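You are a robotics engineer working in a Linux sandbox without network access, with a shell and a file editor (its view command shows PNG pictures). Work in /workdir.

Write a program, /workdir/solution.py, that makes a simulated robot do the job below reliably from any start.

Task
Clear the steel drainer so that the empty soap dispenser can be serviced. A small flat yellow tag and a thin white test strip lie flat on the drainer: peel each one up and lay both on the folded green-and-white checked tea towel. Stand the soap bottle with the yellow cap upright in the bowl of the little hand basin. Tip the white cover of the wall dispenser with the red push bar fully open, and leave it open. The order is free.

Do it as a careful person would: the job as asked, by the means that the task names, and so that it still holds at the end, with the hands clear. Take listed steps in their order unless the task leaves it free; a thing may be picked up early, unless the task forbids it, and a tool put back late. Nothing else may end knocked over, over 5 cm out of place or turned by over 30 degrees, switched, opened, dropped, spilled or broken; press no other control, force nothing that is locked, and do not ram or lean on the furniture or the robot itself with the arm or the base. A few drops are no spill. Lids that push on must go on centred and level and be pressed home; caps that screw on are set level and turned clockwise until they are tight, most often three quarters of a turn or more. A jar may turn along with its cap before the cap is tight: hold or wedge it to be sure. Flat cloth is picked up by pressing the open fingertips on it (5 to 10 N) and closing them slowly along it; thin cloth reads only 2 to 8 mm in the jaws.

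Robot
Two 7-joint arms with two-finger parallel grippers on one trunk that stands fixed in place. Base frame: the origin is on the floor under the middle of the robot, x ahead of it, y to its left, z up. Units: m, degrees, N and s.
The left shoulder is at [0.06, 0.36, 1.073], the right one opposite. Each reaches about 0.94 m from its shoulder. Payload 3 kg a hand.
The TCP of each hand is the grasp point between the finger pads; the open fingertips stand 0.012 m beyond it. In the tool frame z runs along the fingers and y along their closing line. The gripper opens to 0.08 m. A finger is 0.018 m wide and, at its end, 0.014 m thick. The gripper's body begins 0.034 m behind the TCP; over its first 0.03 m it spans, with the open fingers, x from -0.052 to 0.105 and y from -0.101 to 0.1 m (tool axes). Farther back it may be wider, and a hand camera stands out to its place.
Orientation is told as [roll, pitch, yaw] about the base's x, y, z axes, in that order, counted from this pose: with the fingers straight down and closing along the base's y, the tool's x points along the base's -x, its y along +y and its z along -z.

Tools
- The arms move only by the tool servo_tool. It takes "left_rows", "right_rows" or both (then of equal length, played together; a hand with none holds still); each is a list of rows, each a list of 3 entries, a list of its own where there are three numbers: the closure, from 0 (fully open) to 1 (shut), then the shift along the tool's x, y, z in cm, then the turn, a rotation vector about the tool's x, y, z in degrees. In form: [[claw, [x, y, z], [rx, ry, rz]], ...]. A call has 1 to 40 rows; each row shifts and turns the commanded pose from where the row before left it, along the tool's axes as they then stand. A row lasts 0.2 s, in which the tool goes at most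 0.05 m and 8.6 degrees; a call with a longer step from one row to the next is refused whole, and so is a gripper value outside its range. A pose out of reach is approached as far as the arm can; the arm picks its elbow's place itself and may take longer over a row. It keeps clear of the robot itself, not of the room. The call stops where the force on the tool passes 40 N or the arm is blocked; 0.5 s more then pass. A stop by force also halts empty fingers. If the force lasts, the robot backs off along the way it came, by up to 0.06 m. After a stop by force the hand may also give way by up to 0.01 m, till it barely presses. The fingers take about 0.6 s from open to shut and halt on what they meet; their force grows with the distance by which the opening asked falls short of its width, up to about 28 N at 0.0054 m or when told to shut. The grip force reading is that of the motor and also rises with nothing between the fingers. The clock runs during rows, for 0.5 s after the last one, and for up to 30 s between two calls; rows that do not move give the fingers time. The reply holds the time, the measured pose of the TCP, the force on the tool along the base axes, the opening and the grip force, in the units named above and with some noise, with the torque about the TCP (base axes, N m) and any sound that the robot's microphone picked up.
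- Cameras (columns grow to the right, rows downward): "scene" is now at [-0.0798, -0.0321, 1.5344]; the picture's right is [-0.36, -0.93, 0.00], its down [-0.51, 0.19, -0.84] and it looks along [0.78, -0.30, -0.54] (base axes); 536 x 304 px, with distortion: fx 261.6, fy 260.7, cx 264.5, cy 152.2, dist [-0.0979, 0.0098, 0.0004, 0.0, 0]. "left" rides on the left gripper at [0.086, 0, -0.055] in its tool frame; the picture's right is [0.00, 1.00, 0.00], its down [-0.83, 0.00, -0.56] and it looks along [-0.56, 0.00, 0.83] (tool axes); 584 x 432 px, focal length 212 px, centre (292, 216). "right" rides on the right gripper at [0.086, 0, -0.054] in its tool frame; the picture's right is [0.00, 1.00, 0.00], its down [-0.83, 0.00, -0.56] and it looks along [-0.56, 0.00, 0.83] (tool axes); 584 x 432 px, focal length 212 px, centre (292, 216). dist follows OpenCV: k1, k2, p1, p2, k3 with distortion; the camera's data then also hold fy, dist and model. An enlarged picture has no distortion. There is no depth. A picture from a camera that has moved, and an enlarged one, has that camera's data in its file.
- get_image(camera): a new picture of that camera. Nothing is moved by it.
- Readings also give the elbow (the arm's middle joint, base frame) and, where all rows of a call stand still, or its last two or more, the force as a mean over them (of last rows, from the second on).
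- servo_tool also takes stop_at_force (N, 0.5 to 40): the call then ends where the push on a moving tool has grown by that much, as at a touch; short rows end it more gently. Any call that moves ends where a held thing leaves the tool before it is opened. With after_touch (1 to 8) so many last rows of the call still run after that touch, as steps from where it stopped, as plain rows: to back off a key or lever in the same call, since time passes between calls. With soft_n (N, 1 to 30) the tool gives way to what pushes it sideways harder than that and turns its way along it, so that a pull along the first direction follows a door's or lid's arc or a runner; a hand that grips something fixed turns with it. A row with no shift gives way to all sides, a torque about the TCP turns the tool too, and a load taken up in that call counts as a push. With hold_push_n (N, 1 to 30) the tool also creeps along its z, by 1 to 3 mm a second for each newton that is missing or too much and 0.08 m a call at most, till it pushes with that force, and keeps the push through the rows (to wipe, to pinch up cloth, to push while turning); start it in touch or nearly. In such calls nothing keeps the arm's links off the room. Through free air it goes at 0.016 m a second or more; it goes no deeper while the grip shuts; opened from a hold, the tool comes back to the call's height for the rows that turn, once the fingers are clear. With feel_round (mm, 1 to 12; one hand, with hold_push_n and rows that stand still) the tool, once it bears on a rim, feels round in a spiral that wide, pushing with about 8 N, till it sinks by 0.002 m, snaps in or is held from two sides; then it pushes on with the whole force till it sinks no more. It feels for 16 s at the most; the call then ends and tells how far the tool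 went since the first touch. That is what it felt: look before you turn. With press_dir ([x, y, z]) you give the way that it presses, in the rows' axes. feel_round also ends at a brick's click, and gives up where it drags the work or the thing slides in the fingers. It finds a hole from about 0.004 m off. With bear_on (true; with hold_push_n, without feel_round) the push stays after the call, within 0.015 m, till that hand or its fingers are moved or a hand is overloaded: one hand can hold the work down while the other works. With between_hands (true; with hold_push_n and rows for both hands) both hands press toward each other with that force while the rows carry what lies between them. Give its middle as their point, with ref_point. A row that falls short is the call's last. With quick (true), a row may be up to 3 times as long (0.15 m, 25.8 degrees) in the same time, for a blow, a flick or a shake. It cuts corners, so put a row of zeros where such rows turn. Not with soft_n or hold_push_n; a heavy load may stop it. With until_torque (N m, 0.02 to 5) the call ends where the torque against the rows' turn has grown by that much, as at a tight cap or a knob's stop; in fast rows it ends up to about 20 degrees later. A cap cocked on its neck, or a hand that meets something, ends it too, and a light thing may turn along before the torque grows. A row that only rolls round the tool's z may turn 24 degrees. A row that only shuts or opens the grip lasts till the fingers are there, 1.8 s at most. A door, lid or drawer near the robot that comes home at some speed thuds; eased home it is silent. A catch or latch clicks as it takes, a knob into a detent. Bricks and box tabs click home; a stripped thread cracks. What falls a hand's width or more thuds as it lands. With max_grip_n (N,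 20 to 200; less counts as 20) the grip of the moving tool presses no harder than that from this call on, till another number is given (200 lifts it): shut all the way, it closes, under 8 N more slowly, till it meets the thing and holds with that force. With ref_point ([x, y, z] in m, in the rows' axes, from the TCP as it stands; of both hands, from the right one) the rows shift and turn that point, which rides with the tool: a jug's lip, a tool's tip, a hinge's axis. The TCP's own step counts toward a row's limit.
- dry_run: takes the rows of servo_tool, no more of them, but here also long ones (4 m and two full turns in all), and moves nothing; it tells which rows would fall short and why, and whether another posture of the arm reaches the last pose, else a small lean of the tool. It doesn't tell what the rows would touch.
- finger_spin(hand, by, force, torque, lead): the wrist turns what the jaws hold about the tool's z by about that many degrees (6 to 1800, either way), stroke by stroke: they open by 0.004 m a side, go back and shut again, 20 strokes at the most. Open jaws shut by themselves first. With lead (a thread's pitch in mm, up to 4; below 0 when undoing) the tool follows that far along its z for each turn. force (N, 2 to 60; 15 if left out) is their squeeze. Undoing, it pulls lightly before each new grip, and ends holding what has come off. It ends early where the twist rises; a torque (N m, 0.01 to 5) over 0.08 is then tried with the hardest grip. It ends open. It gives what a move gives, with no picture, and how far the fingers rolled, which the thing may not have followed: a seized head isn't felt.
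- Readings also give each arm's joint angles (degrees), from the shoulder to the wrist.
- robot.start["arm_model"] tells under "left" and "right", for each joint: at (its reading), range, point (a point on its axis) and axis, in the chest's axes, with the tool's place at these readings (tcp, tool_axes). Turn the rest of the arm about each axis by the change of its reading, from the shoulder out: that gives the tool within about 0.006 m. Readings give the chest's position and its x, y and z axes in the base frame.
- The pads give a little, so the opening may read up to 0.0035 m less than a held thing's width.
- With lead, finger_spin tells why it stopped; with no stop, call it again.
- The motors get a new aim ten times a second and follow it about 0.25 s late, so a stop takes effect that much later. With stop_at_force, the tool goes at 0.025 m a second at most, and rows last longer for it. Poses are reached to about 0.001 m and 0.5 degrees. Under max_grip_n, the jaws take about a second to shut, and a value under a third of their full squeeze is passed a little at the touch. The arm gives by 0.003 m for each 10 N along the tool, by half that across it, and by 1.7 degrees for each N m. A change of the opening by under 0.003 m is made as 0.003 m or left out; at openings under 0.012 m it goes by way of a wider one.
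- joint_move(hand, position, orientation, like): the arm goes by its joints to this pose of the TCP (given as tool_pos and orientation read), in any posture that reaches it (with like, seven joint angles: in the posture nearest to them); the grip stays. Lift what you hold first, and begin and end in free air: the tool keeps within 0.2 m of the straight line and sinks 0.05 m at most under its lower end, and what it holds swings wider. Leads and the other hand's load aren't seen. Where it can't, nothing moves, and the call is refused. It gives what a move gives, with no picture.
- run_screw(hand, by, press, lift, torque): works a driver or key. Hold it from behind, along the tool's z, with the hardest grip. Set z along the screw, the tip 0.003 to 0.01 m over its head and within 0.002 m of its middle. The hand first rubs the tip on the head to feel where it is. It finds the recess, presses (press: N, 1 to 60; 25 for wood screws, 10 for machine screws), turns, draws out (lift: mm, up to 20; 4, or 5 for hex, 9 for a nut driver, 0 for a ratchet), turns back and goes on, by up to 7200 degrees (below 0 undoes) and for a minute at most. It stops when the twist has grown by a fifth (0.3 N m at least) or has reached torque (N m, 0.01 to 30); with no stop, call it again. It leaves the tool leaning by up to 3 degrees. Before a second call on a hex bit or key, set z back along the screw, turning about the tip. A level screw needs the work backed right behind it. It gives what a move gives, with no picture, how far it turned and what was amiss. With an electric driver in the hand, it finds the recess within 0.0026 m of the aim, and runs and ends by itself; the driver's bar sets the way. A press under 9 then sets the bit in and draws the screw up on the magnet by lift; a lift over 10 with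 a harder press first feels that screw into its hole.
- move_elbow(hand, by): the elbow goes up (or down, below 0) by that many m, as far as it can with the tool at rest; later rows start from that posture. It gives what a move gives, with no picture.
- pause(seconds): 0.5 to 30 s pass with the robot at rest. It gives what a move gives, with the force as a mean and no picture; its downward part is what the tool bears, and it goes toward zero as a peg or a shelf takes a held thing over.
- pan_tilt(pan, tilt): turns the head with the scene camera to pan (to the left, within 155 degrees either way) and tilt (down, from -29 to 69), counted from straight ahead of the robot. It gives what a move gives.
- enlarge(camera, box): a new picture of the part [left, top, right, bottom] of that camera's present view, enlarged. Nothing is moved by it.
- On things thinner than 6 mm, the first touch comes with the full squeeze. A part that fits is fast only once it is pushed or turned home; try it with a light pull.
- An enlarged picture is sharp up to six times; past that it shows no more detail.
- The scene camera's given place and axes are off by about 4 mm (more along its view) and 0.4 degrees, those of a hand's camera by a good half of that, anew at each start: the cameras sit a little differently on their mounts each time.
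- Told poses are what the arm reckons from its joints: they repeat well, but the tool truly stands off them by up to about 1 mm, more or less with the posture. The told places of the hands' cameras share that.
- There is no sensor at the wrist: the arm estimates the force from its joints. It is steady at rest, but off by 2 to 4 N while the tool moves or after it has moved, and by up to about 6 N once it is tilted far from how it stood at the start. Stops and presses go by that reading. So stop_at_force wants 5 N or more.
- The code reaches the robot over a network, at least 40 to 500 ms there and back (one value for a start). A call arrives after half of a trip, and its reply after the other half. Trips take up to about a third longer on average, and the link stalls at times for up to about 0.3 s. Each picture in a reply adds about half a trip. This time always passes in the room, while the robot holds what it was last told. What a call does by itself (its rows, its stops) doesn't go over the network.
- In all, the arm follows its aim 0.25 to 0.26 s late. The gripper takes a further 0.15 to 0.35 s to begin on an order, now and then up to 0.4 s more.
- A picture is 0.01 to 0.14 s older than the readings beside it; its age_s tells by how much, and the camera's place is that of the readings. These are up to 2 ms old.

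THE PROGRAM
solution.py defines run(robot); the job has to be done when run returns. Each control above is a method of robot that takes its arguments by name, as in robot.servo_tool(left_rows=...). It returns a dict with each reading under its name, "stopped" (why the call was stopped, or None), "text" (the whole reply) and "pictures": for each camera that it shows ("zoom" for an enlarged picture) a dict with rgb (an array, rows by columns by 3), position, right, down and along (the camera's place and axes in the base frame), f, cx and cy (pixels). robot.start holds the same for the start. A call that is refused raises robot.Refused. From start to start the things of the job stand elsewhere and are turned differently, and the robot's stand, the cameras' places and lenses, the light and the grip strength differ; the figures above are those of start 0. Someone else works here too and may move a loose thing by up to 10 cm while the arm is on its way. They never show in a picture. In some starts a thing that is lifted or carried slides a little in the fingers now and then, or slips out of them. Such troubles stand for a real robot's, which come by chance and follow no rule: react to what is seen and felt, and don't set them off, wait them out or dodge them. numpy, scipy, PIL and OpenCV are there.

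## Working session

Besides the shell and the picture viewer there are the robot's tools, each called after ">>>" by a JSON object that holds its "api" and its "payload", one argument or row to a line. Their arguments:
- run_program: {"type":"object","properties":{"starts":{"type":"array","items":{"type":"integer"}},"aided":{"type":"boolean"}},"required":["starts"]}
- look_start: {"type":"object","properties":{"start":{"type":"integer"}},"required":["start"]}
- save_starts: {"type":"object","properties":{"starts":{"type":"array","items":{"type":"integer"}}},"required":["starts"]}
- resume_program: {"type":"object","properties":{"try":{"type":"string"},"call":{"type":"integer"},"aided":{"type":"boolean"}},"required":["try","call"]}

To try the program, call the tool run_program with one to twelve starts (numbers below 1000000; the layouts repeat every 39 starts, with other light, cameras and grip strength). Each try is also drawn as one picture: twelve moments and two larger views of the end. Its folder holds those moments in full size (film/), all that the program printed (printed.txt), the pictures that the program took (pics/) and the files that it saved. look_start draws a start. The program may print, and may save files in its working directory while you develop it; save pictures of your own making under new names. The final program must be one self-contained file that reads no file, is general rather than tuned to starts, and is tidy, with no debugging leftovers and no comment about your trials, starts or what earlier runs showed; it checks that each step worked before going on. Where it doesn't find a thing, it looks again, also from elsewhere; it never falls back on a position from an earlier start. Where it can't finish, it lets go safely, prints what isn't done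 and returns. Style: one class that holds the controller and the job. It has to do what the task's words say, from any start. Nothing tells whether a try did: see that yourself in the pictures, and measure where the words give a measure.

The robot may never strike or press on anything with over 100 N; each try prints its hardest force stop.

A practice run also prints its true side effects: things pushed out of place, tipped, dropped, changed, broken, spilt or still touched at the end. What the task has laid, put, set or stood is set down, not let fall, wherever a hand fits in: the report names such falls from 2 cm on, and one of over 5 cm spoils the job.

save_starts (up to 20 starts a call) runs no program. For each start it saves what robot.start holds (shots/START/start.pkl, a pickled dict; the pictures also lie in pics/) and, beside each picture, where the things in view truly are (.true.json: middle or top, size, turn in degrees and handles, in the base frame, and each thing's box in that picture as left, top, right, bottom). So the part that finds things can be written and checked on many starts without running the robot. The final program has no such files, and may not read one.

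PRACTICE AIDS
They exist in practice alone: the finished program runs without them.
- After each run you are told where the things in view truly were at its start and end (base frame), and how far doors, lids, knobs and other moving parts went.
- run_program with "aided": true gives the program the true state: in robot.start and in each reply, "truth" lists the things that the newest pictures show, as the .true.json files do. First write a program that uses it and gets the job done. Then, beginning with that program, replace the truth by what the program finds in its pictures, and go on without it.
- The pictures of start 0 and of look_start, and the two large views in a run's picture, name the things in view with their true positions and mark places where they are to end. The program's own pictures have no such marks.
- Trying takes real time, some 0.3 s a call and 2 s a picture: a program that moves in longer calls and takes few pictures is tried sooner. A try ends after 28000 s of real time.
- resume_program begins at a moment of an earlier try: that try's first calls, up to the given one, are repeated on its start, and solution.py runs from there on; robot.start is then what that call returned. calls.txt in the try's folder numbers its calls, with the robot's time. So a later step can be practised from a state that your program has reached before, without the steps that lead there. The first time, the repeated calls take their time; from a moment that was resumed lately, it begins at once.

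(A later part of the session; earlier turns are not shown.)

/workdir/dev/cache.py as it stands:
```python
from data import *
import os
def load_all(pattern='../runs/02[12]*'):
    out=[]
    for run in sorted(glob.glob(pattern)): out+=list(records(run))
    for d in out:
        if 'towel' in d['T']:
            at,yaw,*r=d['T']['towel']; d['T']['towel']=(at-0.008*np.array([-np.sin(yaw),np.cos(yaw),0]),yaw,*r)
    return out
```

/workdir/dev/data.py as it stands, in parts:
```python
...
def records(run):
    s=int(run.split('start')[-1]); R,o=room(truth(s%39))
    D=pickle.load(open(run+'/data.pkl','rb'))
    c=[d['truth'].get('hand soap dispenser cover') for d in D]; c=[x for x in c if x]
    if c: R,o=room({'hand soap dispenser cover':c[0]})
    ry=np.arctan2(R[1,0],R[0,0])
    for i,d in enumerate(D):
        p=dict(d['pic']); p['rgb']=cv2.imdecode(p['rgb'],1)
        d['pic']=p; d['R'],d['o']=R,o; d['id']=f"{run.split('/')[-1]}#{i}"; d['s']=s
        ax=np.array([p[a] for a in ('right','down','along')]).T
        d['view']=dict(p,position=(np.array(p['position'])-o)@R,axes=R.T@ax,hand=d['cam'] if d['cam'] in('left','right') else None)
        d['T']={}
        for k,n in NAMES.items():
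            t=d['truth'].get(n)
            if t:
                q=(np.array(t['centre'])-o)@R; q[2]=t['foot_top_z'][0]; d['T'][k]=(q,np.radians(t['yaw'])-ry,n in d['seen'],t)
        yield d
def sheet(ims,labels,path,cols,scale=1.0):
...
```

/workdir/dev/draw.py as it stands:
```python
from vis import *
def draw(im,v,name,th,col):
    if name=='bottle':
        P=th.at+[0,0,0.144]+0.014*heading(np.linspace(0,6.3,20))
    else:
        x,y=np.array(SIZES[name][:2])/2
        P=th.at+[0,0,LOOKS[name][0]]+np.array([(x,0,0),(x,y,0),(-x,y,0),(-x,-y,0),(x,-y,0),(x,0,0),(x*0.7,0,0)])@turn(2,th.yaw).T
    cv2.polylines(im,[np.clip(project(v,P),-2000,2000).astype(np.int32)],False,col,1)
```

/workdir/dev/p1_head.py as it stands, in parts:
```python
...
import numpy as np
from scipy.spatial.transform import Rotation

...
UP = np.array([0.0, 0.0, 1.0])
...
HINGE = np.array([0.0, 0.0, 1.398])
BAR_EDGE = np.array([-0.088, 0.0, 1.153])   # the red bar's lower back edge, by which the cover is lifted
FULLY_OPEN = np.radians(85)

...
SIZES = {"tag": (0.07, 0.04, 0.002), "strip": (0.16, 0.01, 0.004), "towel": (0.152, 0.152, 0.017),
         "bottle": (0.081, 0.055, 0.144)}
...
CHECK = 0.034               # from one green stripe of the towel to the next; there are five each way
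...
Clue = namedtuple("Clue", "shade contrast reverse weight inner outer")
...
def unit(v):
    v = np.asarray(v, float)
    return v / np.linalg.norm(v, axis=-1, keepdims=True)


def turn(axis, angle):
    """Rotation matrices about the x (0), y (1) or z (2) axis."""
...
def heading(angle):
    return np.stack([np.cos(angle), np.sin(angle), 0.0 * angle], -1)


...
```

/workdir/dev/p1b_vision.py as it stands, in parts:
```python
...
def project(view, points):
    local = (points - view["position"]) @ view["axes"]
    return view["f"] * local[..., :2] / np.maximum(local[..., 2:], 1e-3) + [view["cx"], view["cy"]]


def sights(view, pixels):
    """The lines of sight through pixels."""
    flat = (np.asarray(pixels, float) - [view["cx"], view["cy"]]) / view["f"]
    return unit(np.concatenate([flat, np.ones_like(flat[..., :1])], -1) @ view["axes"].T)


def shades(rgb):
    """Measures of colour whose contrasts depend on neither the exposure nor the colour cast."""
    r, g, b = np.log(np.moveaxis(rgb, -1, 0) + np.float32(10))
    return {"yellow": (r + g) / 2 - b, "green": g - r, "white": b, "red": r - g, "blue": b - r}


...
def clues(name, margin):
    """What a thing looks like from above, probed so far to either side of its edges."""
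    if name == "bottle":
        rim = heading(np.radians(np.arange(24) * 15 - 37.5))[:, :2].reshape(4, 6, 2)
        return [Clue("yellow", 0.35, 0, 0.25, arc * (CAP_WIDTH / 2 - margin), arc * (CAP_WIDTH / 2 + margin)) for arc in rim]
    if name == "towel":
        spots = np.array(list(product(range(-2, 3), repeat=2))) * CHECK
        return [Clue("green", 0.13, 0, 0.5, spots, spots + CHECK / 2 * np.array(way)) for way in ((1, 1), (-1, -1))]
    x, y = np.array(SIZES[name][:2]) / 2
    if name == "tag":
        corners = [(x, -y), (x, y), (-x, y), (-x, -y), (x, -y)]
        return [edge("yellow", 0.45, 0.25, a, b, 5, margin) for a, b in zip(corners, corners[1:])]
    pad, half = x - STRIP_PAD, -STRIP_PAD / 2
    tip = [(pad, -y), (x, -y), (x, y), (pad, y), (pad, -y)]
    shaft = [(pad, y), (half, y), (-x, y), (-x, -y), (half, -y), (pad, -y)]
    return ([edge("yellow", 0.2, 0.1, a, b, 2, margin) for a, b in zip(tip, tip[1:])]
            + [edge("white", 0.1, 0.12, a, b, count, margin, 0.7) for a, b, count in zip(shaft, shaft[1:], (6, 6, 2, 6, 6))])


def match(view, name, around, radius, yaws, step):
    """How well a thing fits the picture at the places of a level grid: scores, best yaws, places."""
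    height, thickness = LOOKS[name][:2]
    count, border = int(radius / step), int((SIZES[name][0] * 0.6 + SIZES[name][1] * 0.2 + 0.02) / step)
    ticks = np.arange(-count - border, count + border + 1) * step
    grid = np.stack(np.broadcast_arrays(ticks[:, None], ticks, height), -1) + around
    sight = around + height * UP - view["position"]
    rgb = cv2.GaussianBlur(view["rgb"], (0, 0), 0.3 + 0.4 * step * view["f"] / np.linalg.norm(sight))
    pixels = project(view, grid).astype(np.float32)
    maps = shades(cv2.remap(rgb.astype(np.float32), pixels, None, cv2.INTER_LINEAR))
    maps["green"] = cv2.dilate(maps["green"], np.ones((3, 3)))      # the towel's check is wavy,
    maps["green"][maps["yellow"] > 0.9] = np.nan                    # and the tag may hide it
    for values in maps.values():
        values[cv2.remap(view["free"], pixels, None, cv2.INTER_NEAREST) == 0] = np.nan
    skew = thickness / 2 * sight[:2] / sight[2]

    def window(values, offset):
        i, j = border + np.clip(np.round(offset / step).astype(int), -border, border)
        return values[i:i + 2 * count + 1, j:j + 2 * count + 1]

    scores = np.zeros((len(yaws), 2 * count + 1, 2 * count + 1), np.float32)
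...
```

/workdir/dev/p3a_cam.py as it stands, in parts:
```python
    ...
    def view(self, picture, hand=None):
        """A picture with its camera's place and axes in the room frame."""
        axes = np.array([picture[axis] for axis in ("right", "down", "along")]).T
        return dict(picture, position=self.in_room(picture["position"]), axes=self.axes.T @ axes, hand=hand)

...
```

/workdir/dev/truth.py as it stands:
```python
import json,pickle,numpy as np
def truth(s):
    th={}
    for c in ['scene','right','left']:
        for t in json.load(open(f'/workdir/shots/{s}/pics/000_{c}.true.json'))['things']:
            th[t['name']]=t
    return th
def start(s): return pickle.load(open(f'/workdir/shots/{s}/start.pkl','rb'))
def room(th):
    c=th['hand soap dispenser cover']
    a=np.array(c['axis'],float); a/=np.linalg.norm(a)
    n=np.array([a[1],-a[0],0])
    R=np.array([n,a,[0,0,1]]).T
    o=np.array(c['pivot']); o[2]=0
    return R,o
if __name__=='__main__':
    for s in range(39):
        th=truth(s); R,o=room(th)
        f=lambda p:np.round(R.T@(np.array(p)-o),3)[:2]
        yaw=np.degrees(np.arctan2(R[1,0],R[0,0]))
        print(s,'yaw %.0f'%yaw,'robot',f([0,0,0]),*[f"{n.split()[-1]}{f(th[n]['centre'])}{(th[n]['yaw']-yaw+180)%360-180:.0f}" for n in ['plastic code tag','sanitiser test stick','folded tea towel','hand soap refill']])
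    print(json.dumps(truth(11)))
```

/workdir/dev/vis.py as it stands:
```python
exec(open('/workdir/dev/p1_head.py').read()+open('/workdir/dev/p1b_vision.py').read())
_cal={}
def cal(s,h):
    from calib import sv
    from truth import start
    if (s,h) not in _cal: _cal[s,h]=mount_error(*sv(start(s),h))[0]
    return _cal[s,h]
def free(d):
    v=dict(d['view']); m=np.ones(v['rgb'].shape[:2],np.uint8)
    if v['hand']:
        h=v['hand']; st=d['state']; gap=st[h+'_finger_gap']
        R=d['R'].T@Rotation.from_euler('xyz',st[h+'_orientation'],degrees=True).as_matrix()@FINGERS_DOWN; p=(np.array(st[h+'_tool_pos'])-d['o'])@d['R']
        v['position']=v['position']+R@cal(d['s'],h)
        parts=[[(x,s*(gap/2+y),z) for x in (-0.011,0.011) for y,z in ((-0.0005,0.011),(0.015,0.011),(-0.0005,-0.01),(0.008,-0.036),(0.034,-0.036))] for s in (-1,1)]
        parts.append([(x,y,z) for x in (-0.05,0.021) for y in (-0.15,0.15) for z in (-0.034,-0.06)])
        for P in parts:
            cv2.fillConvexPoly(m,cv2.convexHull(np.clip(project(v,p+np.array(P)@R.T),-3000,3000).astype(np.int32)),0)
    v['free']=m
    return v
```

View /workdir/view/a.png

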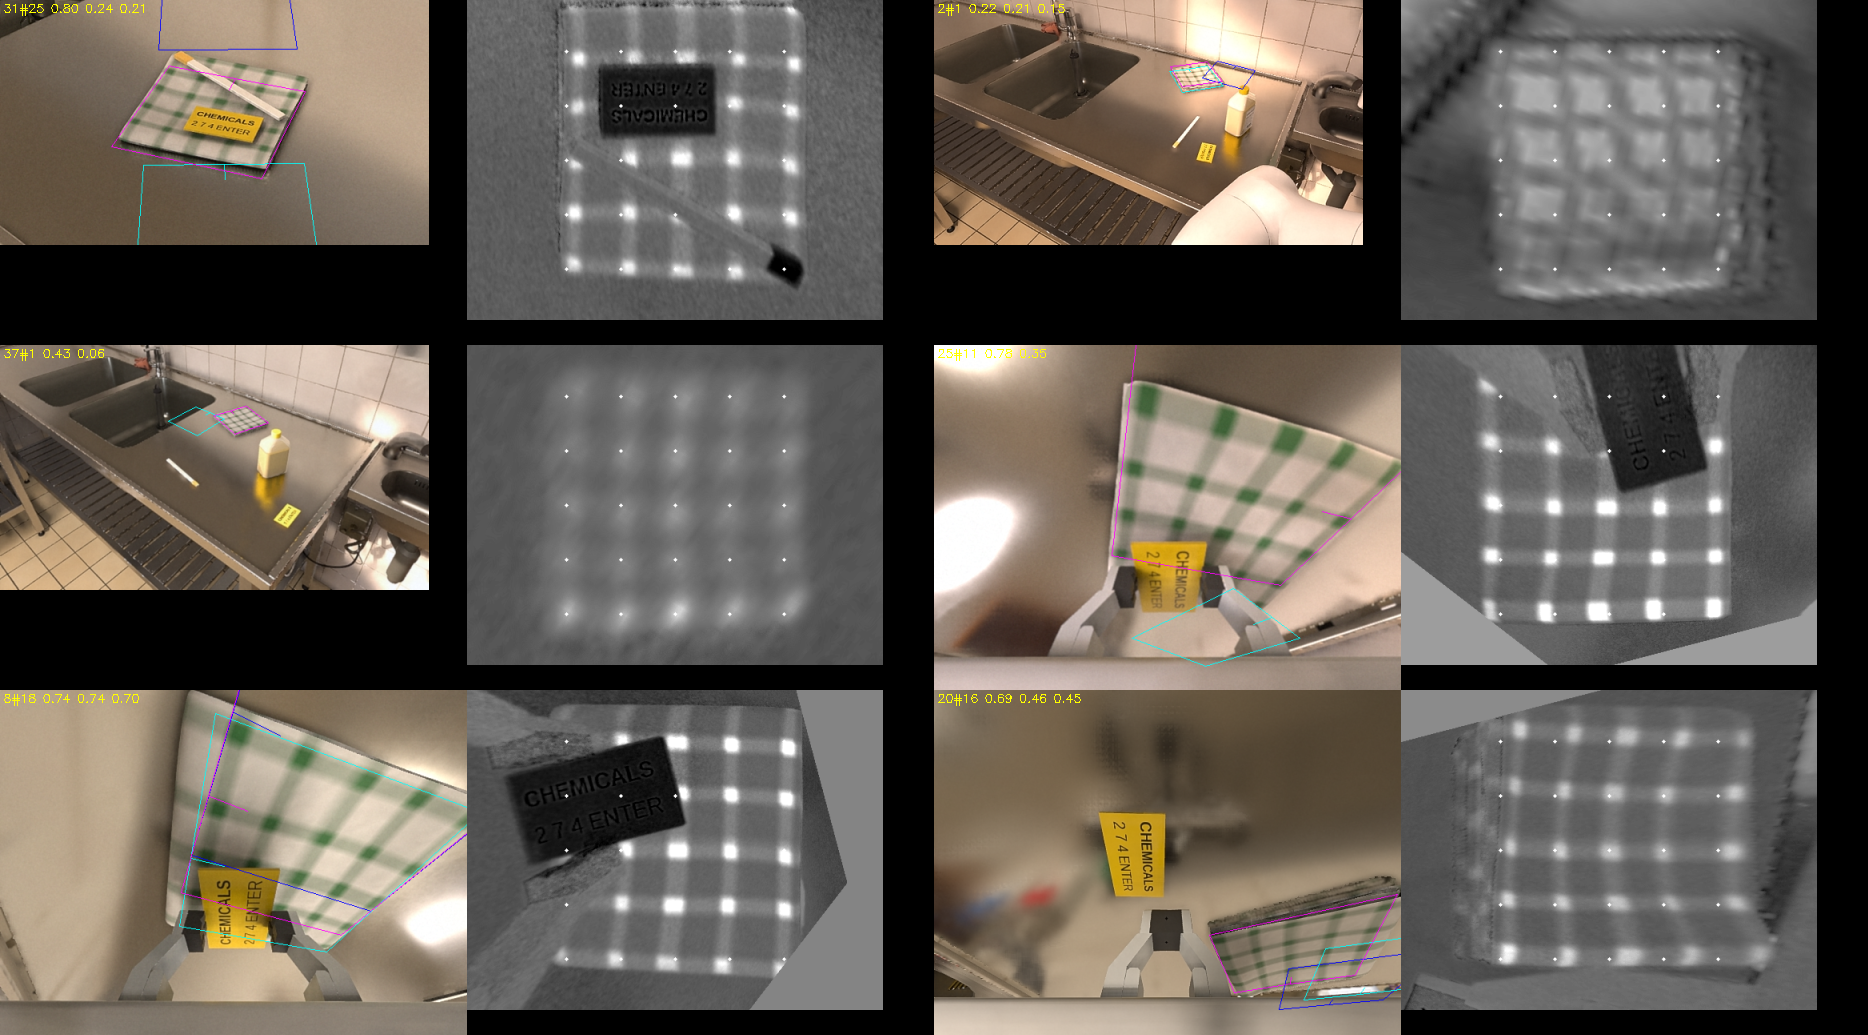

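```bash
cd /workdir/dev; python - <<'EOF'
s=open('p1b_vision.py').read()
old=s[s.index('        spots = np.array'):s.index('    x, y = np.array(SIZES')]
s=s.replace(old,'''        spots, cells = (np.array(list(product(np.arange(-last, last + 1), repeat=2))) * CHECK for last in (2, 1.5))
        return ([Clue("green", 0.16, 0, 0.25, spots, spots + CHECK / 2 * np.array(way)) for way in ((1, 1), (-1, -1))]
                + [Clue("white", 0.09, 0, 0.125, cells, cells + CHECK / 2 * np.array(way))
                   for way in ((1, 0), (0, 1), (-1, 0), (0, -1))])
''')
s=s.replace('"green": g - r,','"green": g - r - 0.3 * b,')
open('p1b_vision.py','w').write(s)
EOF
export OMP_NUM_THREADS=1; python evalscene.py towel > /tmp/a.txt 2>&1 & python evalhand.py towel;  wait; cat /tmp/a.txt
```

```text
towel 55 err median 3.6 score median 0.65
11#11  look towel    s 0.71 fine 0.74 false 0.71 err -3.2 33.2 yaw -2.0 t 0.2
11#18  look towel    s 0.50 fine 0.54 false 0.50 err 5.6 26.8 yaw 3.0 t 0.2
17#11  after tag     s 0.74 fine 0.77 false 0.74 err 1.4 31.4 yaw 0.0 t 0.2
2#19   look towel    s 0.51 fine 0.54 false 0.51 err 3.2 4.5 yaw -1.0 t 0.1
20#16  after tag     s 0.77 fine 0.79 false 0.77 err 7.8 36.1 yaw -3.0 t 0.2
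20#29  after strip   s 0.50 fine 0.51 false 0.40 err -5.0 0.4 yaw -2.0 t 0.1
25#18  look towel    s 0.53 fine 0.52 false 0.49 err 1.5 4.6 yaw 0.0 t 0.2
37#17  look towel    s 0.65 fine 0.69 false 0.65 err 0.4 35.7 yaw -2.0 t 0.2
5#21   look towel    s 0.60 fine 0.62 false 0.60 err 2.5 29.7 yaw -1.0 t 0.1
5#22   after strip   s 0.66 fine 0.71 false 0.66 err 1.2 35.2 yaw 1.0 t 0.2
8#12   after tag     s 0.72 fine 0.76 false 0.72 err 0.4 36.2 yaw -1.0 t 0.2
8#19   after tag     s 0.74 fine 0.76 false 0.74 err 1.3 32.3 yaw -3.0 t 0.2
towel drainer 13 err median 5.6 score median 0.87 false median 0.71
  11#1    s 0.90 fine 0.95 false 0.90 fine 0.94 at [-3. -2.] err 0 3 t 0.9
  17#1    s 0.88 fine 0.93 false 0.71 fine 0.72 at [4. 3.] err 19 7 t 0.9
  2#1     s 0.65 fine 0.74 false 0.33 fine 0.41 at [-1.  5.] err -10 4 t 0.9
  27#1    s 0.91 fine 0.96 false 0.70 fine 0.70 at [1. 5.] err 7 16 t 0.9
  31#1    s 0.00 fine 0.00 false 0.93 fine 0.96 at [-3. -1.] err 0 0 t 0.9
towel towel 72 err median 8.4 score median 0.70 false median 0.28
  11#2    s 0.00 fine 0.00 false 0.97 fine 0.96 at [-3. -2.] err 0 0 t 0.1
  11#7    s 0.00 fine 0.00 false 0.97 fine 0.96 at [-3. -2.] err 0 0 t 0.1
  8#28    s 0.55 fine 0.59 false 0.47 fine 0.48 at [-4. -1.] err 26 4 t 0.2
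  8#33    s 0.56 fine 0.57 false 0.45 fine 0.47 at [-4. -1.] err 26 4 t 0.2
```

```bash
cd /workdir/dev; python - <<'EOF'
s=open('p1b_vision.py').read()
old=s[s.index('        spots, cells = '):s.index('    x, y = np.array(SIZES')]
s=s.replace(old,'''        spots, cells = (np.array(list(product(np.arange(-last, last + 1), repeat=2))) * CHECK for last in (2, 1.5))
        ways = CHECK / 2 * np.array([(1, 0), (0, 1), (-1, 0), (0, -1)])
        return ([Clue("green", 0.1, 0, 0.375, spots, spots + np.where(spots > 0, -way, way)) for way in ways[:2]]
                + [Clue("white", 0.09, 0, 0.0625, cells, cells + way) for way in ways])
''')
s=s.replace('"green": g - r - 0.3 * b,','"green": g - r,')
old=s[s.index('    maps = shades(cv2.remap'):s.index('    for values in maps')]
s=s.replace(old,'''    top = cv2.remap(rgb.astype(np.float32), pixels, None, cv2.INTER_LINEAR)
    maps = shades(top)
    maps["green"] = cv2.dilate(maps["green"], np.ones((3, 3)))              # the towel's check is wavy,
    maps["green"][(maps["yellow"] > 0.9) | (top[..., 0] > 240)] = np.nan    # and the tag or glare may hide it
''')
open('p1b_vision.py','w').write(s)
EOF
export OMP_NUM_THREADS=1; python evalscene.py towel > /tmp/a.txt 2>&1 & python evalhand.py towel;  wait; cat /tmp/a.txt
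```

```text
towel 55 err median 2.9 score median 0.70
11#18  look towel    s 0.53 fine 0.54 false 0.43 err 2.3 -3.9 yaw -1.0 t 0.2
17#11  after tag     s 0.69 fine 0.72 false 0.59 err 2.2 -4.0 yaw -1.0 t 0.2
2#19   look towel    s 0.59 fine 0.62 false 0.56 err 2.4 5.2 yaw -1.0 t 0.2
20#22  look towel    s 0.68 fine 0.69 false 0.58 err 5.0 2.3 yaw -1.0 t 0.2
20#29  after strip   s 0.48 fine 0.48 false 0.47 err 4.2 -4.6 yaw -4.0 t 0.2
20#35  look towel    s 0.58 fine 0.59 false 0.51 err -1.6 -4.8 yaw -2.0 t 0.2
25#18  look towel    s 0.58 fine 0.59 false 0.56 err 0.5 5.0 yaw 0.0 t 0.2
27#22  look towel    s 0.63 fine 0.64 false 0.48 err -3.0 -5.6 yaw -1.0 t 0.2
37#17  look towel    s 0.65 fine 0.72 false 0.58 err -0.6 3.4 yaw -3.0 t 0.2
5#21   look towel    s 0.64 fine 0.69 false 0.24 err 1.6 -5.5 yaw -1.0 t 0.2
8#18   look towel    s 0.71 fine 0.74 false 0.71 err -2.2 0.7 yaw -3.0 t 0.2
8#25   look towel    s 0.59 fine 0.64 false 0.57 err -1.1 -1.2 yaw -2.0 t 0.2
towel drainer 13 err median 5.9 score median 0.61 false median 0.40
  17#1    s 0.57 fine 0.70 false 0.40 fine 0.51 at [4. 3.] err 20 6 t 0.9
  2#1     s 0.38 fine 0.43 false 0.33 fine 0.33 at [ -3. -13.] err 4 -20 t 0.9
  25#1    s 0.61 fine 0.74 false 0.55 fine 0.63 at [ 1. -4.] err -9 -5 t 0.9
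  27#1    s 0.76 fine 0.89 false 0.59 fine 0.67 at [1. 5.] err 7 16 t 1.0
  37#1    s 0.45 fine 0.56 false 0.28 fine 0.43 at [-3.  1.] err 2 -1 t 0.9
towel towel 72 err median 6.6 score median 0.78 false median 0.00
  2#22    s 0.52 fine 0.56 false 0.00 fine 0.00 at  err 10 -23 t 0.1
  2#27    s 0.54 fine 0.57 false 0.00 fine 0.00 at  err 9 -23 t 0.1
  31#25   s 0.00 fine 0.00 false 0.71 fine 0.70 at [-3. -1.] err 0 0 t 0.1
  31#30   s 0.00 fine 0.00 false 0.70 fine 0.69 at [-3. -1.] err 0 0 t 0.1
```

```bash
cd /workdir/dev; python - <<'EOF'
from cache import *
from draw import *
D=load_all()
ims=[];ls=[]
for kind,n in (('bars',8),('refine',4),('after cover',4),('cover',4)):
    for d in [d for d in D if d['kind']==kind][-n:]:
        ims.append(d['view']['rgb'][:306,:536] if not d['view']['hand'] else d['view']['rgb'][:306,24:560]); ls.append(d['id'][9:])
sheet(ims,ls,'/workdir/view/a.png',4,0.9)
EOF
```

```text
(no output)
```

View /workdir/view/a.png

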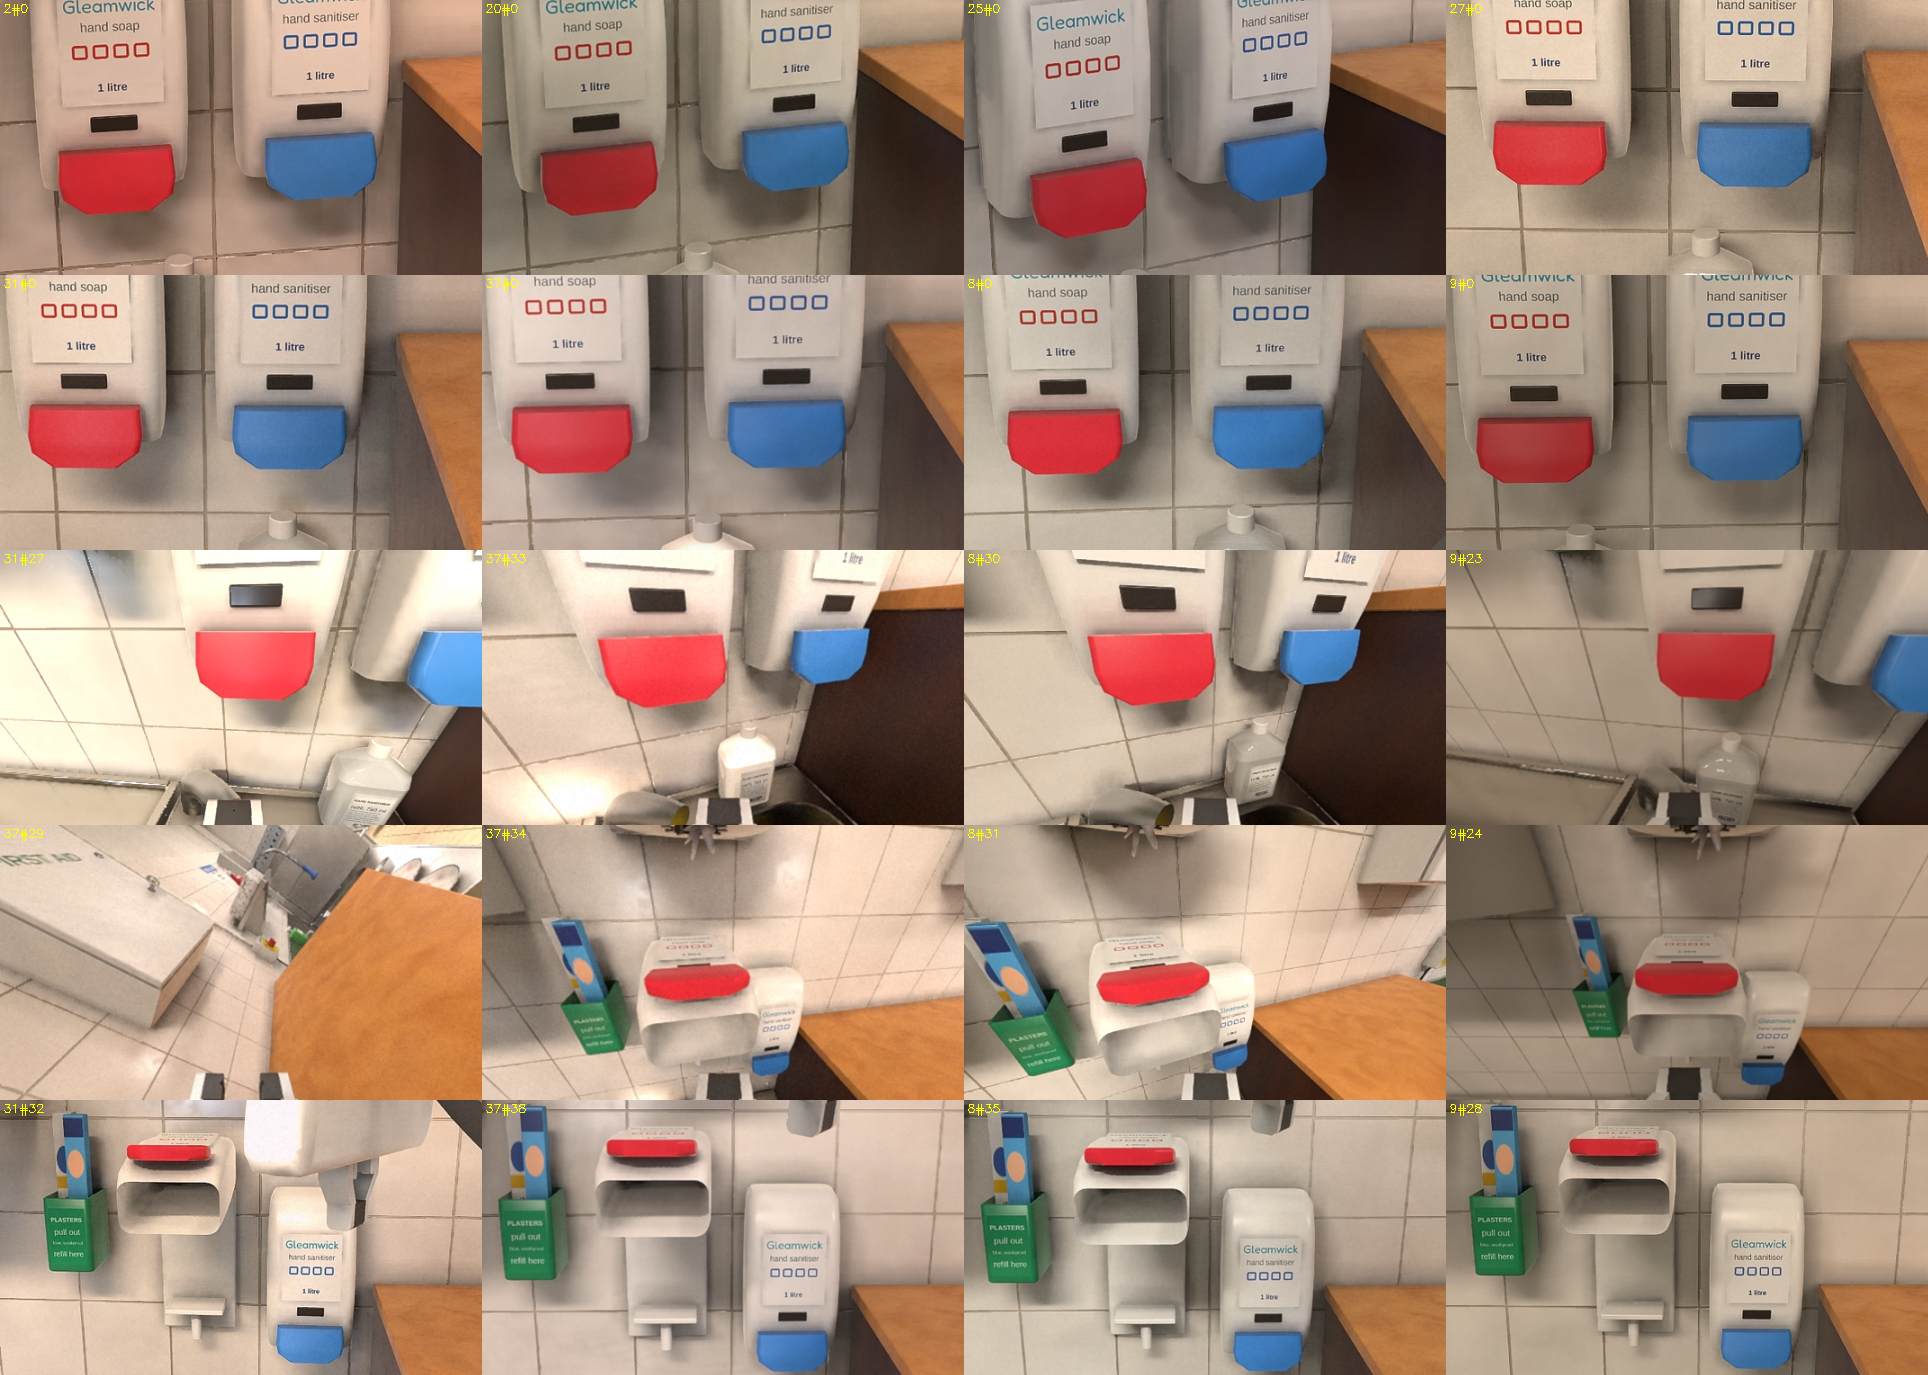

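```bash
cd /workdir/dev; python - <<'EOF'
s=open('p1b_vision.py').read()
s=s.replace('"red": r - g,','"red": r - g - abs(g - b),')
s+='''

def patches(view, colour):
    """The outlines of the red or the blue patches in a picture, largest first."""
    rgb = cv2.GaussianBlur(view["rgb"].astype(np.float32), (0, 0), 0.7)
    excess = rgb @ np.float32([1, -1, 0] if colour == "red" else [-1, 0, 1])
    count, labels, stats, _ = cv2.connectedComponentsWithStats(np.uint8(shades(rgb)[colour] > 0.4))
    found = []
    for k in 1 + np.argsort(-stats[1:, cv2.CC_STAT_AREA])[:6]:
        if stats[k, cv2.CC_STAT_AREA] > 40:
            near = cv2.dilate(np.uint8(labels == k), np.ones((5, 5))) > 0
            inside = near & (excess > (np.percentile(excess[labels == k], 30) + np.median(excess[near & (labels != k)]) * 0) / 2)
            found.append(max(cv2.findContours(np.uint8(inside), cv2.RETR_EXTERNAL, cv2.CHAIN_APPROX_SIMPLE)[0],
                             key=cv2.contourArea)[:, 0].astype(float))
    return found
'''.replace(" + np.median(excess[near & (labels != k)]) * 0","").replace("(np.percentile(excess[labels == k], 30))","np.percentile(excess[labels == k], 30)").replace("count, labels","_, labels")
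open('p1b_vision.py','w').write(s)
EOF
cat > barshape.py <<'EOF'
from cache import *
from draw import *
from scipy.optimize import least_squares
np.set_printoptions(precision=4,suppress=True,linewidth=200)
W=heading(np.radians(np.arange(0,360,15)))[:,:2]
obs=[]
for d in load_all():
    if d['kind'] in('bars','refine','after cover','cover'):
        v=free(d); a=np.radians(d['truth']['hand soap dispenser cover']['now']); o=[]
        for col,ang,dy in (('red',a,0),('blue',0,-0.178)):
            c=project(v,HINGE+turn(1,ang)@(np.array([-0.096,dy,1.18])-HINGE))
            P=[p for p in patches(v,col) if np.linalg.norm(p.mean(0)-c)<25 and p.min()>1 and (p.max(0)<np.array(v['rgb'].shape[1::-1])-2).all()]
            if P and not(col=='blue' and d['kind']=='after cover'): o.append((P[0],ang,col))
        if o: obs.append((v,o,d))
print(len(obs))
x0=np.array([(-0.088,0.048,1.204),(-0.088,0.049,1.172),(-0.088,0.032,1.153),(-0.104,0.047,1.204),(-0.106,0.047,1.172),(-0.104,0.03,1.153)])
def res(x,show=False):
    V=x[:18].reshape(6,3); V=np.vstack([V,V*[1,-1,1]]); out=[(x[:18]-x0.ravel())/0.004]
    for k,(v,o,d) in enumerate(obs):
        sh=x[19+3*k:22+3*k]; out.append(sh/(0.0012 if v['hand'] else 0.008))
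        for P,ang,col in o:
            Q=HINGE+(V-HINGE)@turn(1,ang).T+sh+[0,x[18]*(col=='blue'),0]
            r=(project(v,Q)@W.T).max(0)-(P@W.T).max(0)-0.2; out.append(r/1.5)
            if show: print(d['id'][9:],d['kind'],col,'rms %.2f'%r.std(),'mean %.2f'%r.mean(),(sh*1000).round(1))
    return np.concatenate(out)
r=least_squares(res,np.concatenate([x0.ravel(),[-0.178],np.zeros(3*len(obs))]),x_scale=0.001,loss='soft_l1',max_nfev=25)
res(r.x,True); print(r.x[:18].reshape(6,3),r.x[18])
EOF
python barshape.py > /tmp/a.txt; grep red /tmp/a.txt | sort -k2,2 | cut -c1-80; tail -6 /tmp/a.txt
```

```text
1#25 after cover red rms 0.84 mean -0.18 [-0.3  0.5  0.5]
11#24 after cover red rms 0.56 mean -0.24 [-0.8 -0.  -0.1]
14#24 after cover red rms 0.55 mean -0.19 [-0.3  1.1  0.1]
17#23 after cover red rms 0.58 mean -0.21 [-0.4 -0.   0.2]
2#25 after cover red rms 0.78 mean -0.39 [-0.9  0.8  1.4]
20#45 after cover red rms 0.55 mean -0.04 [-0.4  0.2 -1.4]
25#24 after cover red rms 0.88 mean -0.16 [-0.4 -1.8  0.5]
27#28 after cover red rms 0.68 mean -0.22 [-0.3 -0.3  0.3]
31#28 after cover red rms 0.57 mean -0.19 [-0.3 -0.  -0.1]
37#34 after cover red rms 0.48 mean -0.27 [-0.5  1.   0.7]
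5#27 after cover red rms 0.65 mean -0.03 [-0.   1.7 -0.5]
8#31 after cover red rms 0.84 mean -0.04 [ 0.2 -0.9  0.8]
9#24 after cover red rms 0.58 mean -0.16 [-0.2 -0.  -0. ]
1#0 bars red rms 0.48 mean -0.20 [-10.1   7.9   0.6]
11#0 bars red rms 0.62 mean -0.37 [-0.4  2.1 -2. ]
14#0 bars red rms 0.70 mean -0.47 [ 1.6  4.6 -5.8]
17#0 bars red rms 0.61 mean -0.20 [ 6.3 -2.3  5.2]
2#0 bars red rms 0.89 mean -0.67 [-2.9  5.4 -7.5]
20#0 bars red rms 0.69 mean -0.32 [-0.9  4.9  2.8]
25#0 bars red rms 0.66 mean -0.05 [  0.5  -4.5 -11.3]
27#0 bars red rms 0.46 mean -0.61 [-2.6  3.2  6.7]
31#0 bars red rms 0.35 mean -0.63 [-0.3  3.4 -0.4]
37#0 bars red rms 0.52 mean -0.52 [-13.   -3.    2.1]
5#0 bars red rms 0.50 mean -0.47 [-0.5 -0.4 -4.3]
8#0 bars red rms 0.57 mean -0.15 [ 3.9  0.7 -5.1]
9#0 bars red rms 0.50 mean -0.70 [-4.4  0.4  0.9]
1#29 cover red rms 0.53 mean -0.04 [ 0.6  6.2 -4.2]
11#28 cover red rms 0.51 mean 0.12 [ 2.3  1.9 -2.5]
14#28 cover red rms 0.74 mean -0.41 [ 3.5  5.5 -6. ]
17#27 cover red rms 0.74 mean 0.04 [11.1 -2.4  3.7]
2#29 cover red rms 0.71 mean -0.26 [-2.7  6.1 -7. ]
20#49 cover red rms 0.58 mean -0.01 [1.9 4.6 1.8]
25#28 cover red rms 0.61 mean -0.12 [  0.1  -3.7 -10.8]
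27#32 cover red rms 1.00 mean -0.21 [0.3 3.7 5.1]
31#32 cover red rms 0.79 mean -0.02 [ 4.6  3.8 -2. ]
37#38 cover red rms 0.53 mean -0.00 [-10.9  -3.5   0.2]
5#31 cover red rms 0.46 mean 0.08 [ 4.1 -0.1 -5.8]
8#35 cover red rms 0.74 mean 0.13 [ 4.9  0.3 -4.9]
9#28 cover red rms 0.65 mean -0.00 [ 0.1  0.1 -1.1]
1#24 refine red rms 0.55 mean -0.08 [ 0.1 -0.5  1.1]
11#23 refine red rms 0.38 mean -0.08 [ 0.1 -0.3  0. ]
14#23 refine red rms 0.56 mean -0.04 [0.2 0.9 0.7]
17#22 refine red rms 0.43 mean -0.12 [ 0.9 -0.1  0.5]
2#24 refine red rms 0.66 mean -0.11 [-0.  -0.   1.7]
20#44 refine red rms 0.45 mean -0.28 [ 0.4  0.4 -1. ]
27#27 refine red rms 0.37 mean -0.03 [ 0.1 -0.5  1. ]
31#27 refine red rms 0.32 mean -0.15 [-0.5 -0.3  0.9]
5#26 refine red rms 0.34 mean 0.11 [ 0.6  1.3 -0.6]
8#30 refine red rms 0.77 mean 0.04 [-0.2 -1.2  1.3]
9#23 refine red rms 0.52 mean 0.00 [ 0.3 -0.2  0.7]
[[-0.1  0.   1.2]
 [-0.1  0.   1.2]
 [-0.1  0.   1.2]
 [-0.1  0.   1.2]
 [-0.1  0.   1.2]
 [-0.1  0.   1.2]] -0.17790966639085515
```

```bash
cd /workdir/dev; sed -i 's/^res(r.x,True); print(r.x\[:18\].reshape(6,3),r.x\[18\])/res(r.x,True); print(r.x[:18].reshape(6,3).round(4).tolist(),r.x[18])/' barshape.py; python barshape.py | tail -1; python - <<'EOF'
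from cache import *
from draw import *
ims=[];ls=[]
for d in load_all('../runs/022_start[23][57]'):
    if d['kind']=='refine':
        v=free(d); im=v['rgb'].copy()
        for p in patches(v,'red'): cv2.polylines(im,[p.astype(np.int32)],True,(0,255,0),1)
        c=project(v,np.array([-0.096,0,1.18])); cv2.circle(im,tuple(c.astype(int)),3,(0,255,255),-1)
        ims+=[im]; ls+=[d['id'][9:]+' now %s'%d['truth']['hand soap dispenser cover']['now']]
sheet(ims,ls,'/workdir/view/a.png',3)
EOF
```

```text
[[-0.0985, 0.047, 1.2031], [-0.0919, 0.0481, 1.171], [-0.0913, 0.0272, 1.1556], [-0.0897, 0.0466, 1.2034], [-0.106, 0.0468, 1.168], [-0.1101, 0.0275, 1.1541]] -0.17790966639085515
```

View /workdir/view/a.png

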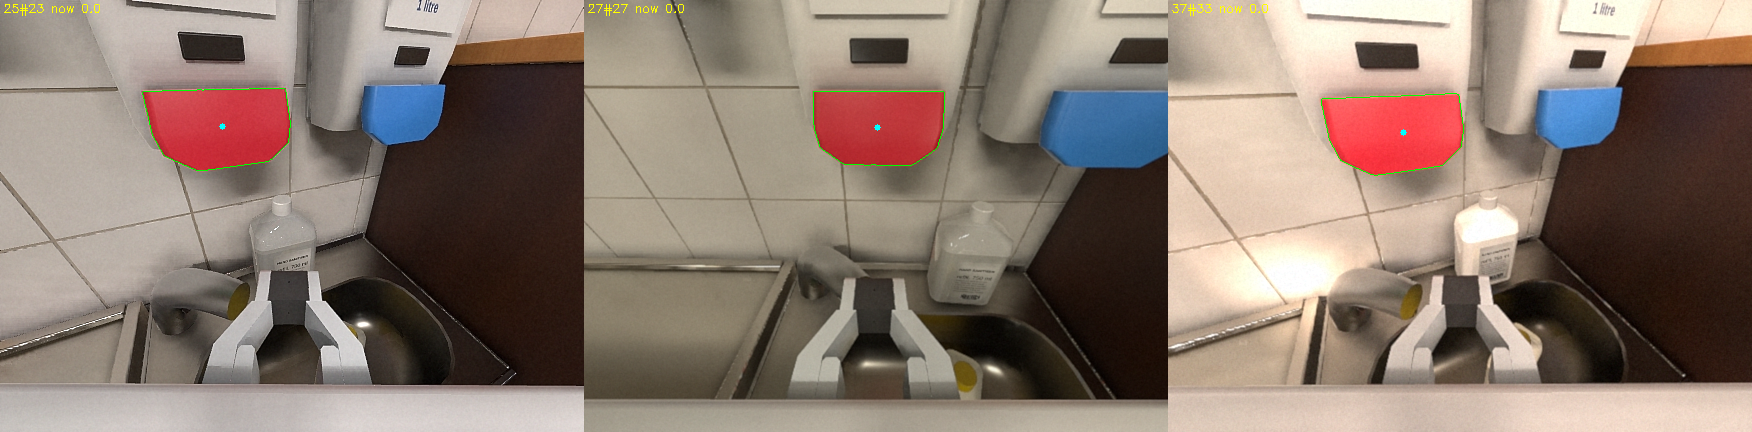

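```bash
cd /workdir/dev; python - <<'EOF'
s=open('p1_head.py').read()
s=s.replace('''FULLY_OPEN =''','''BAR = np.array([(x, side * y, z) for side in (-1, 1) for x, y, z in (       # the red bar's corners
    (-0.0985, 0.047, 1.203), (-0.09, 0.0466, 1.2034), (-0.092, 0.048, 1.171), (-0.106, 0.047, 1.168),
    (-0.091, 0.027, 1.1556), (-0.11, 0.0275, 1.154))])
TO_BLUE_BAR = np.array([0.0, -0.178, 0.0])
FULLY_OPEN =''')
s=s.replace("from scipy.spatial","from scipy.optimize import least_squares\nfrom scipy.spatial")
open('p1_head.py','w').write(s)
s=open('p1b_vision.py').read()
s+='''

def misfit(view, corners, patch):
    """By how many pixels the silhouette of a solid stands out over a patch, all round."""
    ways = heading(np.radians(np.arange(0, 360, 15)))[:, :2].T
    return (project(view, corners) @ ways).max(0) - (patch @ ways).max(0) - 0.3


def red_bar(angle):
    return HINGE + (BAR - HINGE) @ turn(1, angle).T


def bar_pair(view):
    """Where the red and the blue push bar are, if both are in the picture: the room's origin and yaw."""
    def place(patch):
        sight = sights(view, (patch.min(0) + patch.max(0)) / 2)
        return view["position"] + sight * (BAR[:, 2].mean() - view["position"][2]) / sight[2]

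    best, least = None, 0.08
    for red, blue in product(patches(view, "red"), patches(view, "blue")):
        apart = place(red) - place(blue)
        yaw = np.arctan2(-apart[0], apart[1])
        origin = (place(red) - turn(2, yaw) @ BAR.mean(0)) * [1, 1, 0]
        miss = max(np.abs(misfit(view, origin + bar @ turn(2, yaw).T, patch)).mean() / np.ptp(patch, axis=0).max()
                   for bar, patch in ((BAR, red), (BAR + TO_BLUE_BAR, blue)))
        if miss < least:
            best, least = (origin, yaw), miss
    return best


def squareness(view):
    """The small turn (a rotation vector) from the frame's axes to the straight edges in a picture."""
    lines = cv2.createLineSegmentDetector().detect(cv2.cvtColor(view["rgb"], cv2.COLOR_RGB2GRAY))[0].reshape(-1, 2, 2)
    lengths = np.linalg.norm(lines[:, 0] - lines[:, 1], axis=-1)
    ends, lengths = sights(view, lines[lengths > 12]), lengths[lengths > 12]
    normals, slack = unit(np.cross(ends[:, 0], ends[:, 1])), 0.003 + 0.4 / lengths

    def misses(swing):
        return np.abs(normals @ Rotation.from_rotvec(swing).as_matrix()).min(-1) / slack

    start = min((yaw * UP for yaw in np.linspace(-0.2, 0.2, 81)), key=lambda swing: np.log1p(misses(swing) ** 2).sum())
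    return least_squares(lambda swing: np.append(misses(swing), swing[:2] / 0.007), start, loss="cauchy", x_scale=0.01).x
'''
open('p1b_vision.py','w').write(s)
EOF
cat > evalroom.py <<'EOF'
from vis import *
from truth import start,truth,room
import sys
np.set_printoptions(precision=2,suppress=True,linewidth=200)
def wide(s):
    p=start(s)['pictures']['scene']
    K=np.array([[p['f'],0,p['cx']],[0,p['fy'],p['cy']],[0,0,1]]); K2=K.copy(); K2[1,1]=p['f']
    im=cv2.undistort(p['rgb'],K,p['dist'],None,K2)
    return dict(p,rgb=im,axes=np.array([p[a] for a in('right','down','along')]).T)
E=[]
for s in range(39):
    v=wide(s); R,o=room(truth(s)); ty=np.arctan2(R[1,0],R[0,0])
    b=bar_pair(v)
    if b is None: print(s,'none'); continue
    origin,yaw=b; A=turn(2,yaw)
    w=squareness(dict(v,position=(v['position']-origin)@A,axes=A.T@v['axes']))
    v2=dict(v,axes=A@Rotation.from_rotvec(-w*[1,1,0]).as_matrix()@A.T@v['axes'])
    o2,y2=bar_pair(v2)
    E.append([*((origin-o)@R)[:2]*1000,np.degrees(yaw-ty),*np.degrees(w[:2]),np.degrees(yaw+w[2]-ty),*((o2-o)@R)[:2]*1000,np.degrees(y2-ty)])
    print(s,np.array(E[-1]))
E=np.array(E); print(E.mean(0),'\n',E.std(0),'\n',np.abs(E).max(0))
EOF
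python evalroom.py
```

```text
0 [ -8.55  -2.18   0.71   0.23  -0.01   0.04 -10.53  -3.03   1.26]
1 [-4.2   2.79  0.29  0.31 -0.04  0.09 -4.35  2.19  1.07]
2 [-12.44  12.12   1.69  -0.26   0.21   0.52  -2.2   11.96   0.96]
3 [23.25  4.52  1.18 -0.4  -0.25  0.37 11.17  4.93  0.16]
4 [ 1.09 -5.52 -0.09  0.01  0.01 -0.49  1.65 -5.51 -0.06]
5 [-0.03  0.85 -0.66  0.07 -0.16  0.03 -9.52  0.03 -0.47]
6 [13.93  8.29  0.73  0.04 -0.21  0.19  4.22  5.59  0.82]
7 [15.77 -9.28 -1.56  0.19 -0.1  -0.38 12.46 -9.01 -1.07]
8 [-6.29 -0.04 -0.16  0.18  0.13 -0.15 -1.55 -0.32  0.24]
9 [ 8.06 -1.63  0.02  0.14  0.17 -0.09 15.91 -1.51  0.4 ]
10 [24.96 -7.83 -0.19  0.35 -0.1   0.09 25.31 -8.71  0.74]
11 [ 8.46  2.99  0.95 -0.19 -0.05  0.18  5.39  3.6   0.49]
12 [ 2.15  3.63 -0.83 -0.25  0.12 -0.02  6.68  3.42 -1.49]
13 [ 31.87 -12.71  -1.83   0.01  -0.23  -0.04  20.11 -10.28  -1.82]
14 [-6.36  6.07  1.46 -0.07 -0.01  0.3  -6.19  6.28  1.29]
15 [14.14  8.62 -0.03  0.38  0.1   0.5  19.    7.89  0.93]
16 [ 9.76  3.13 -0.39  0.39 -0.03  0.16  7.96  2.17  0.5 ]
17 [35.42 -4.73 -1.09 -0.19 -0.23  0.15 20.21 -2.89 -1.65]
18 [-2.25  0.23  0.19  0.44  0.16 -0.14  2.52 -0.2   1.26]
19 [13.18  1.25  1.45 -0.07 -0.12  0.05  8.27  1.34  1.28]
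20 [21.29  0.92  0.67  0.11 -0.16 -0.11 14.41  2.    0.96]
21 [12.8  -9.04  1.75 -0.08 -0.34 -0.15 -4.36 -2.06  1.55]
22 [-7.21  2.76 -1.35  0.24  0.44  0.24 14.91 -0.07 -0.73]
23 [18.63  4.78  0.88 -0.33 -0.1  -0.02 13.11  5.47  0.02]
24 [ 7.69 -3.62  0.71  0.01  0.09  0.   11.99 -4.94  0.73]
25 [-20.92   6.07   0.04  -0.07   0.48  -0.4   -0.13  -1.56  -0.15]
26 [30.02 -2.71 -0.31  0.03 -0.15 -0.15 22.16 -1.51 -0.23]
27 [27.45 11.09  2.12 -0.16 -0.26  0.43 15.53  9.88  1.7 ]
28 [21.85  7.55  1.32  0.08 -0.16  0.4  14.11  7.6   1.53]
29 [-7.63  5.72  0.5  -0.1  -0.05  0.22 -9.55  5.88  0.25]
30 [16.88  6.43  1.74  0.14 -0.07  0.44 14.72  6.35  2.09]
31 [11.9   5.57 -0.27  0.01 -0.07  0.42  8.67  5.2  -0.24]
32 [10.86  2.67  0.84  0.06 -0.15  0.17  4.67  3.2   0.98]
33 [12.97  9.08  0.88  0.36 -0.15  0.61  6.57  8.13  1.72]
34 [-0.21  6.47  0.55 -0.14  0.29  0.13 11.99  6.01  0.2 ]
35 [21.22 -7.13 -2.44  0.3  -0.15 -0.21 13.08 -8.21 -1.69]
36 [ 4.98 -1.81 -1.55  0.11 -0.12 -0.35 -0.75 -1.9  -1.27]
37 [ 7.14 -9.17  0.32  0.18  0.04 -0.03  9.1  -9.52  0.78]
38 [ 21.68 -10.99  -1.32   0.07  -0.36  -0.29   6.06  -9.46  -1.15]
[ 9.57  0.9   0.18  0.05 -0.04  0.07  7.51  0.73  0.3 ] 
 [13.06  6.35  1.09  0.21  0.19  0.27  9.1   5.81  1.04] 
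 [35.42 12.71  2.44  0.44  0.48  0.61 25.31 11.96  2.09]
```

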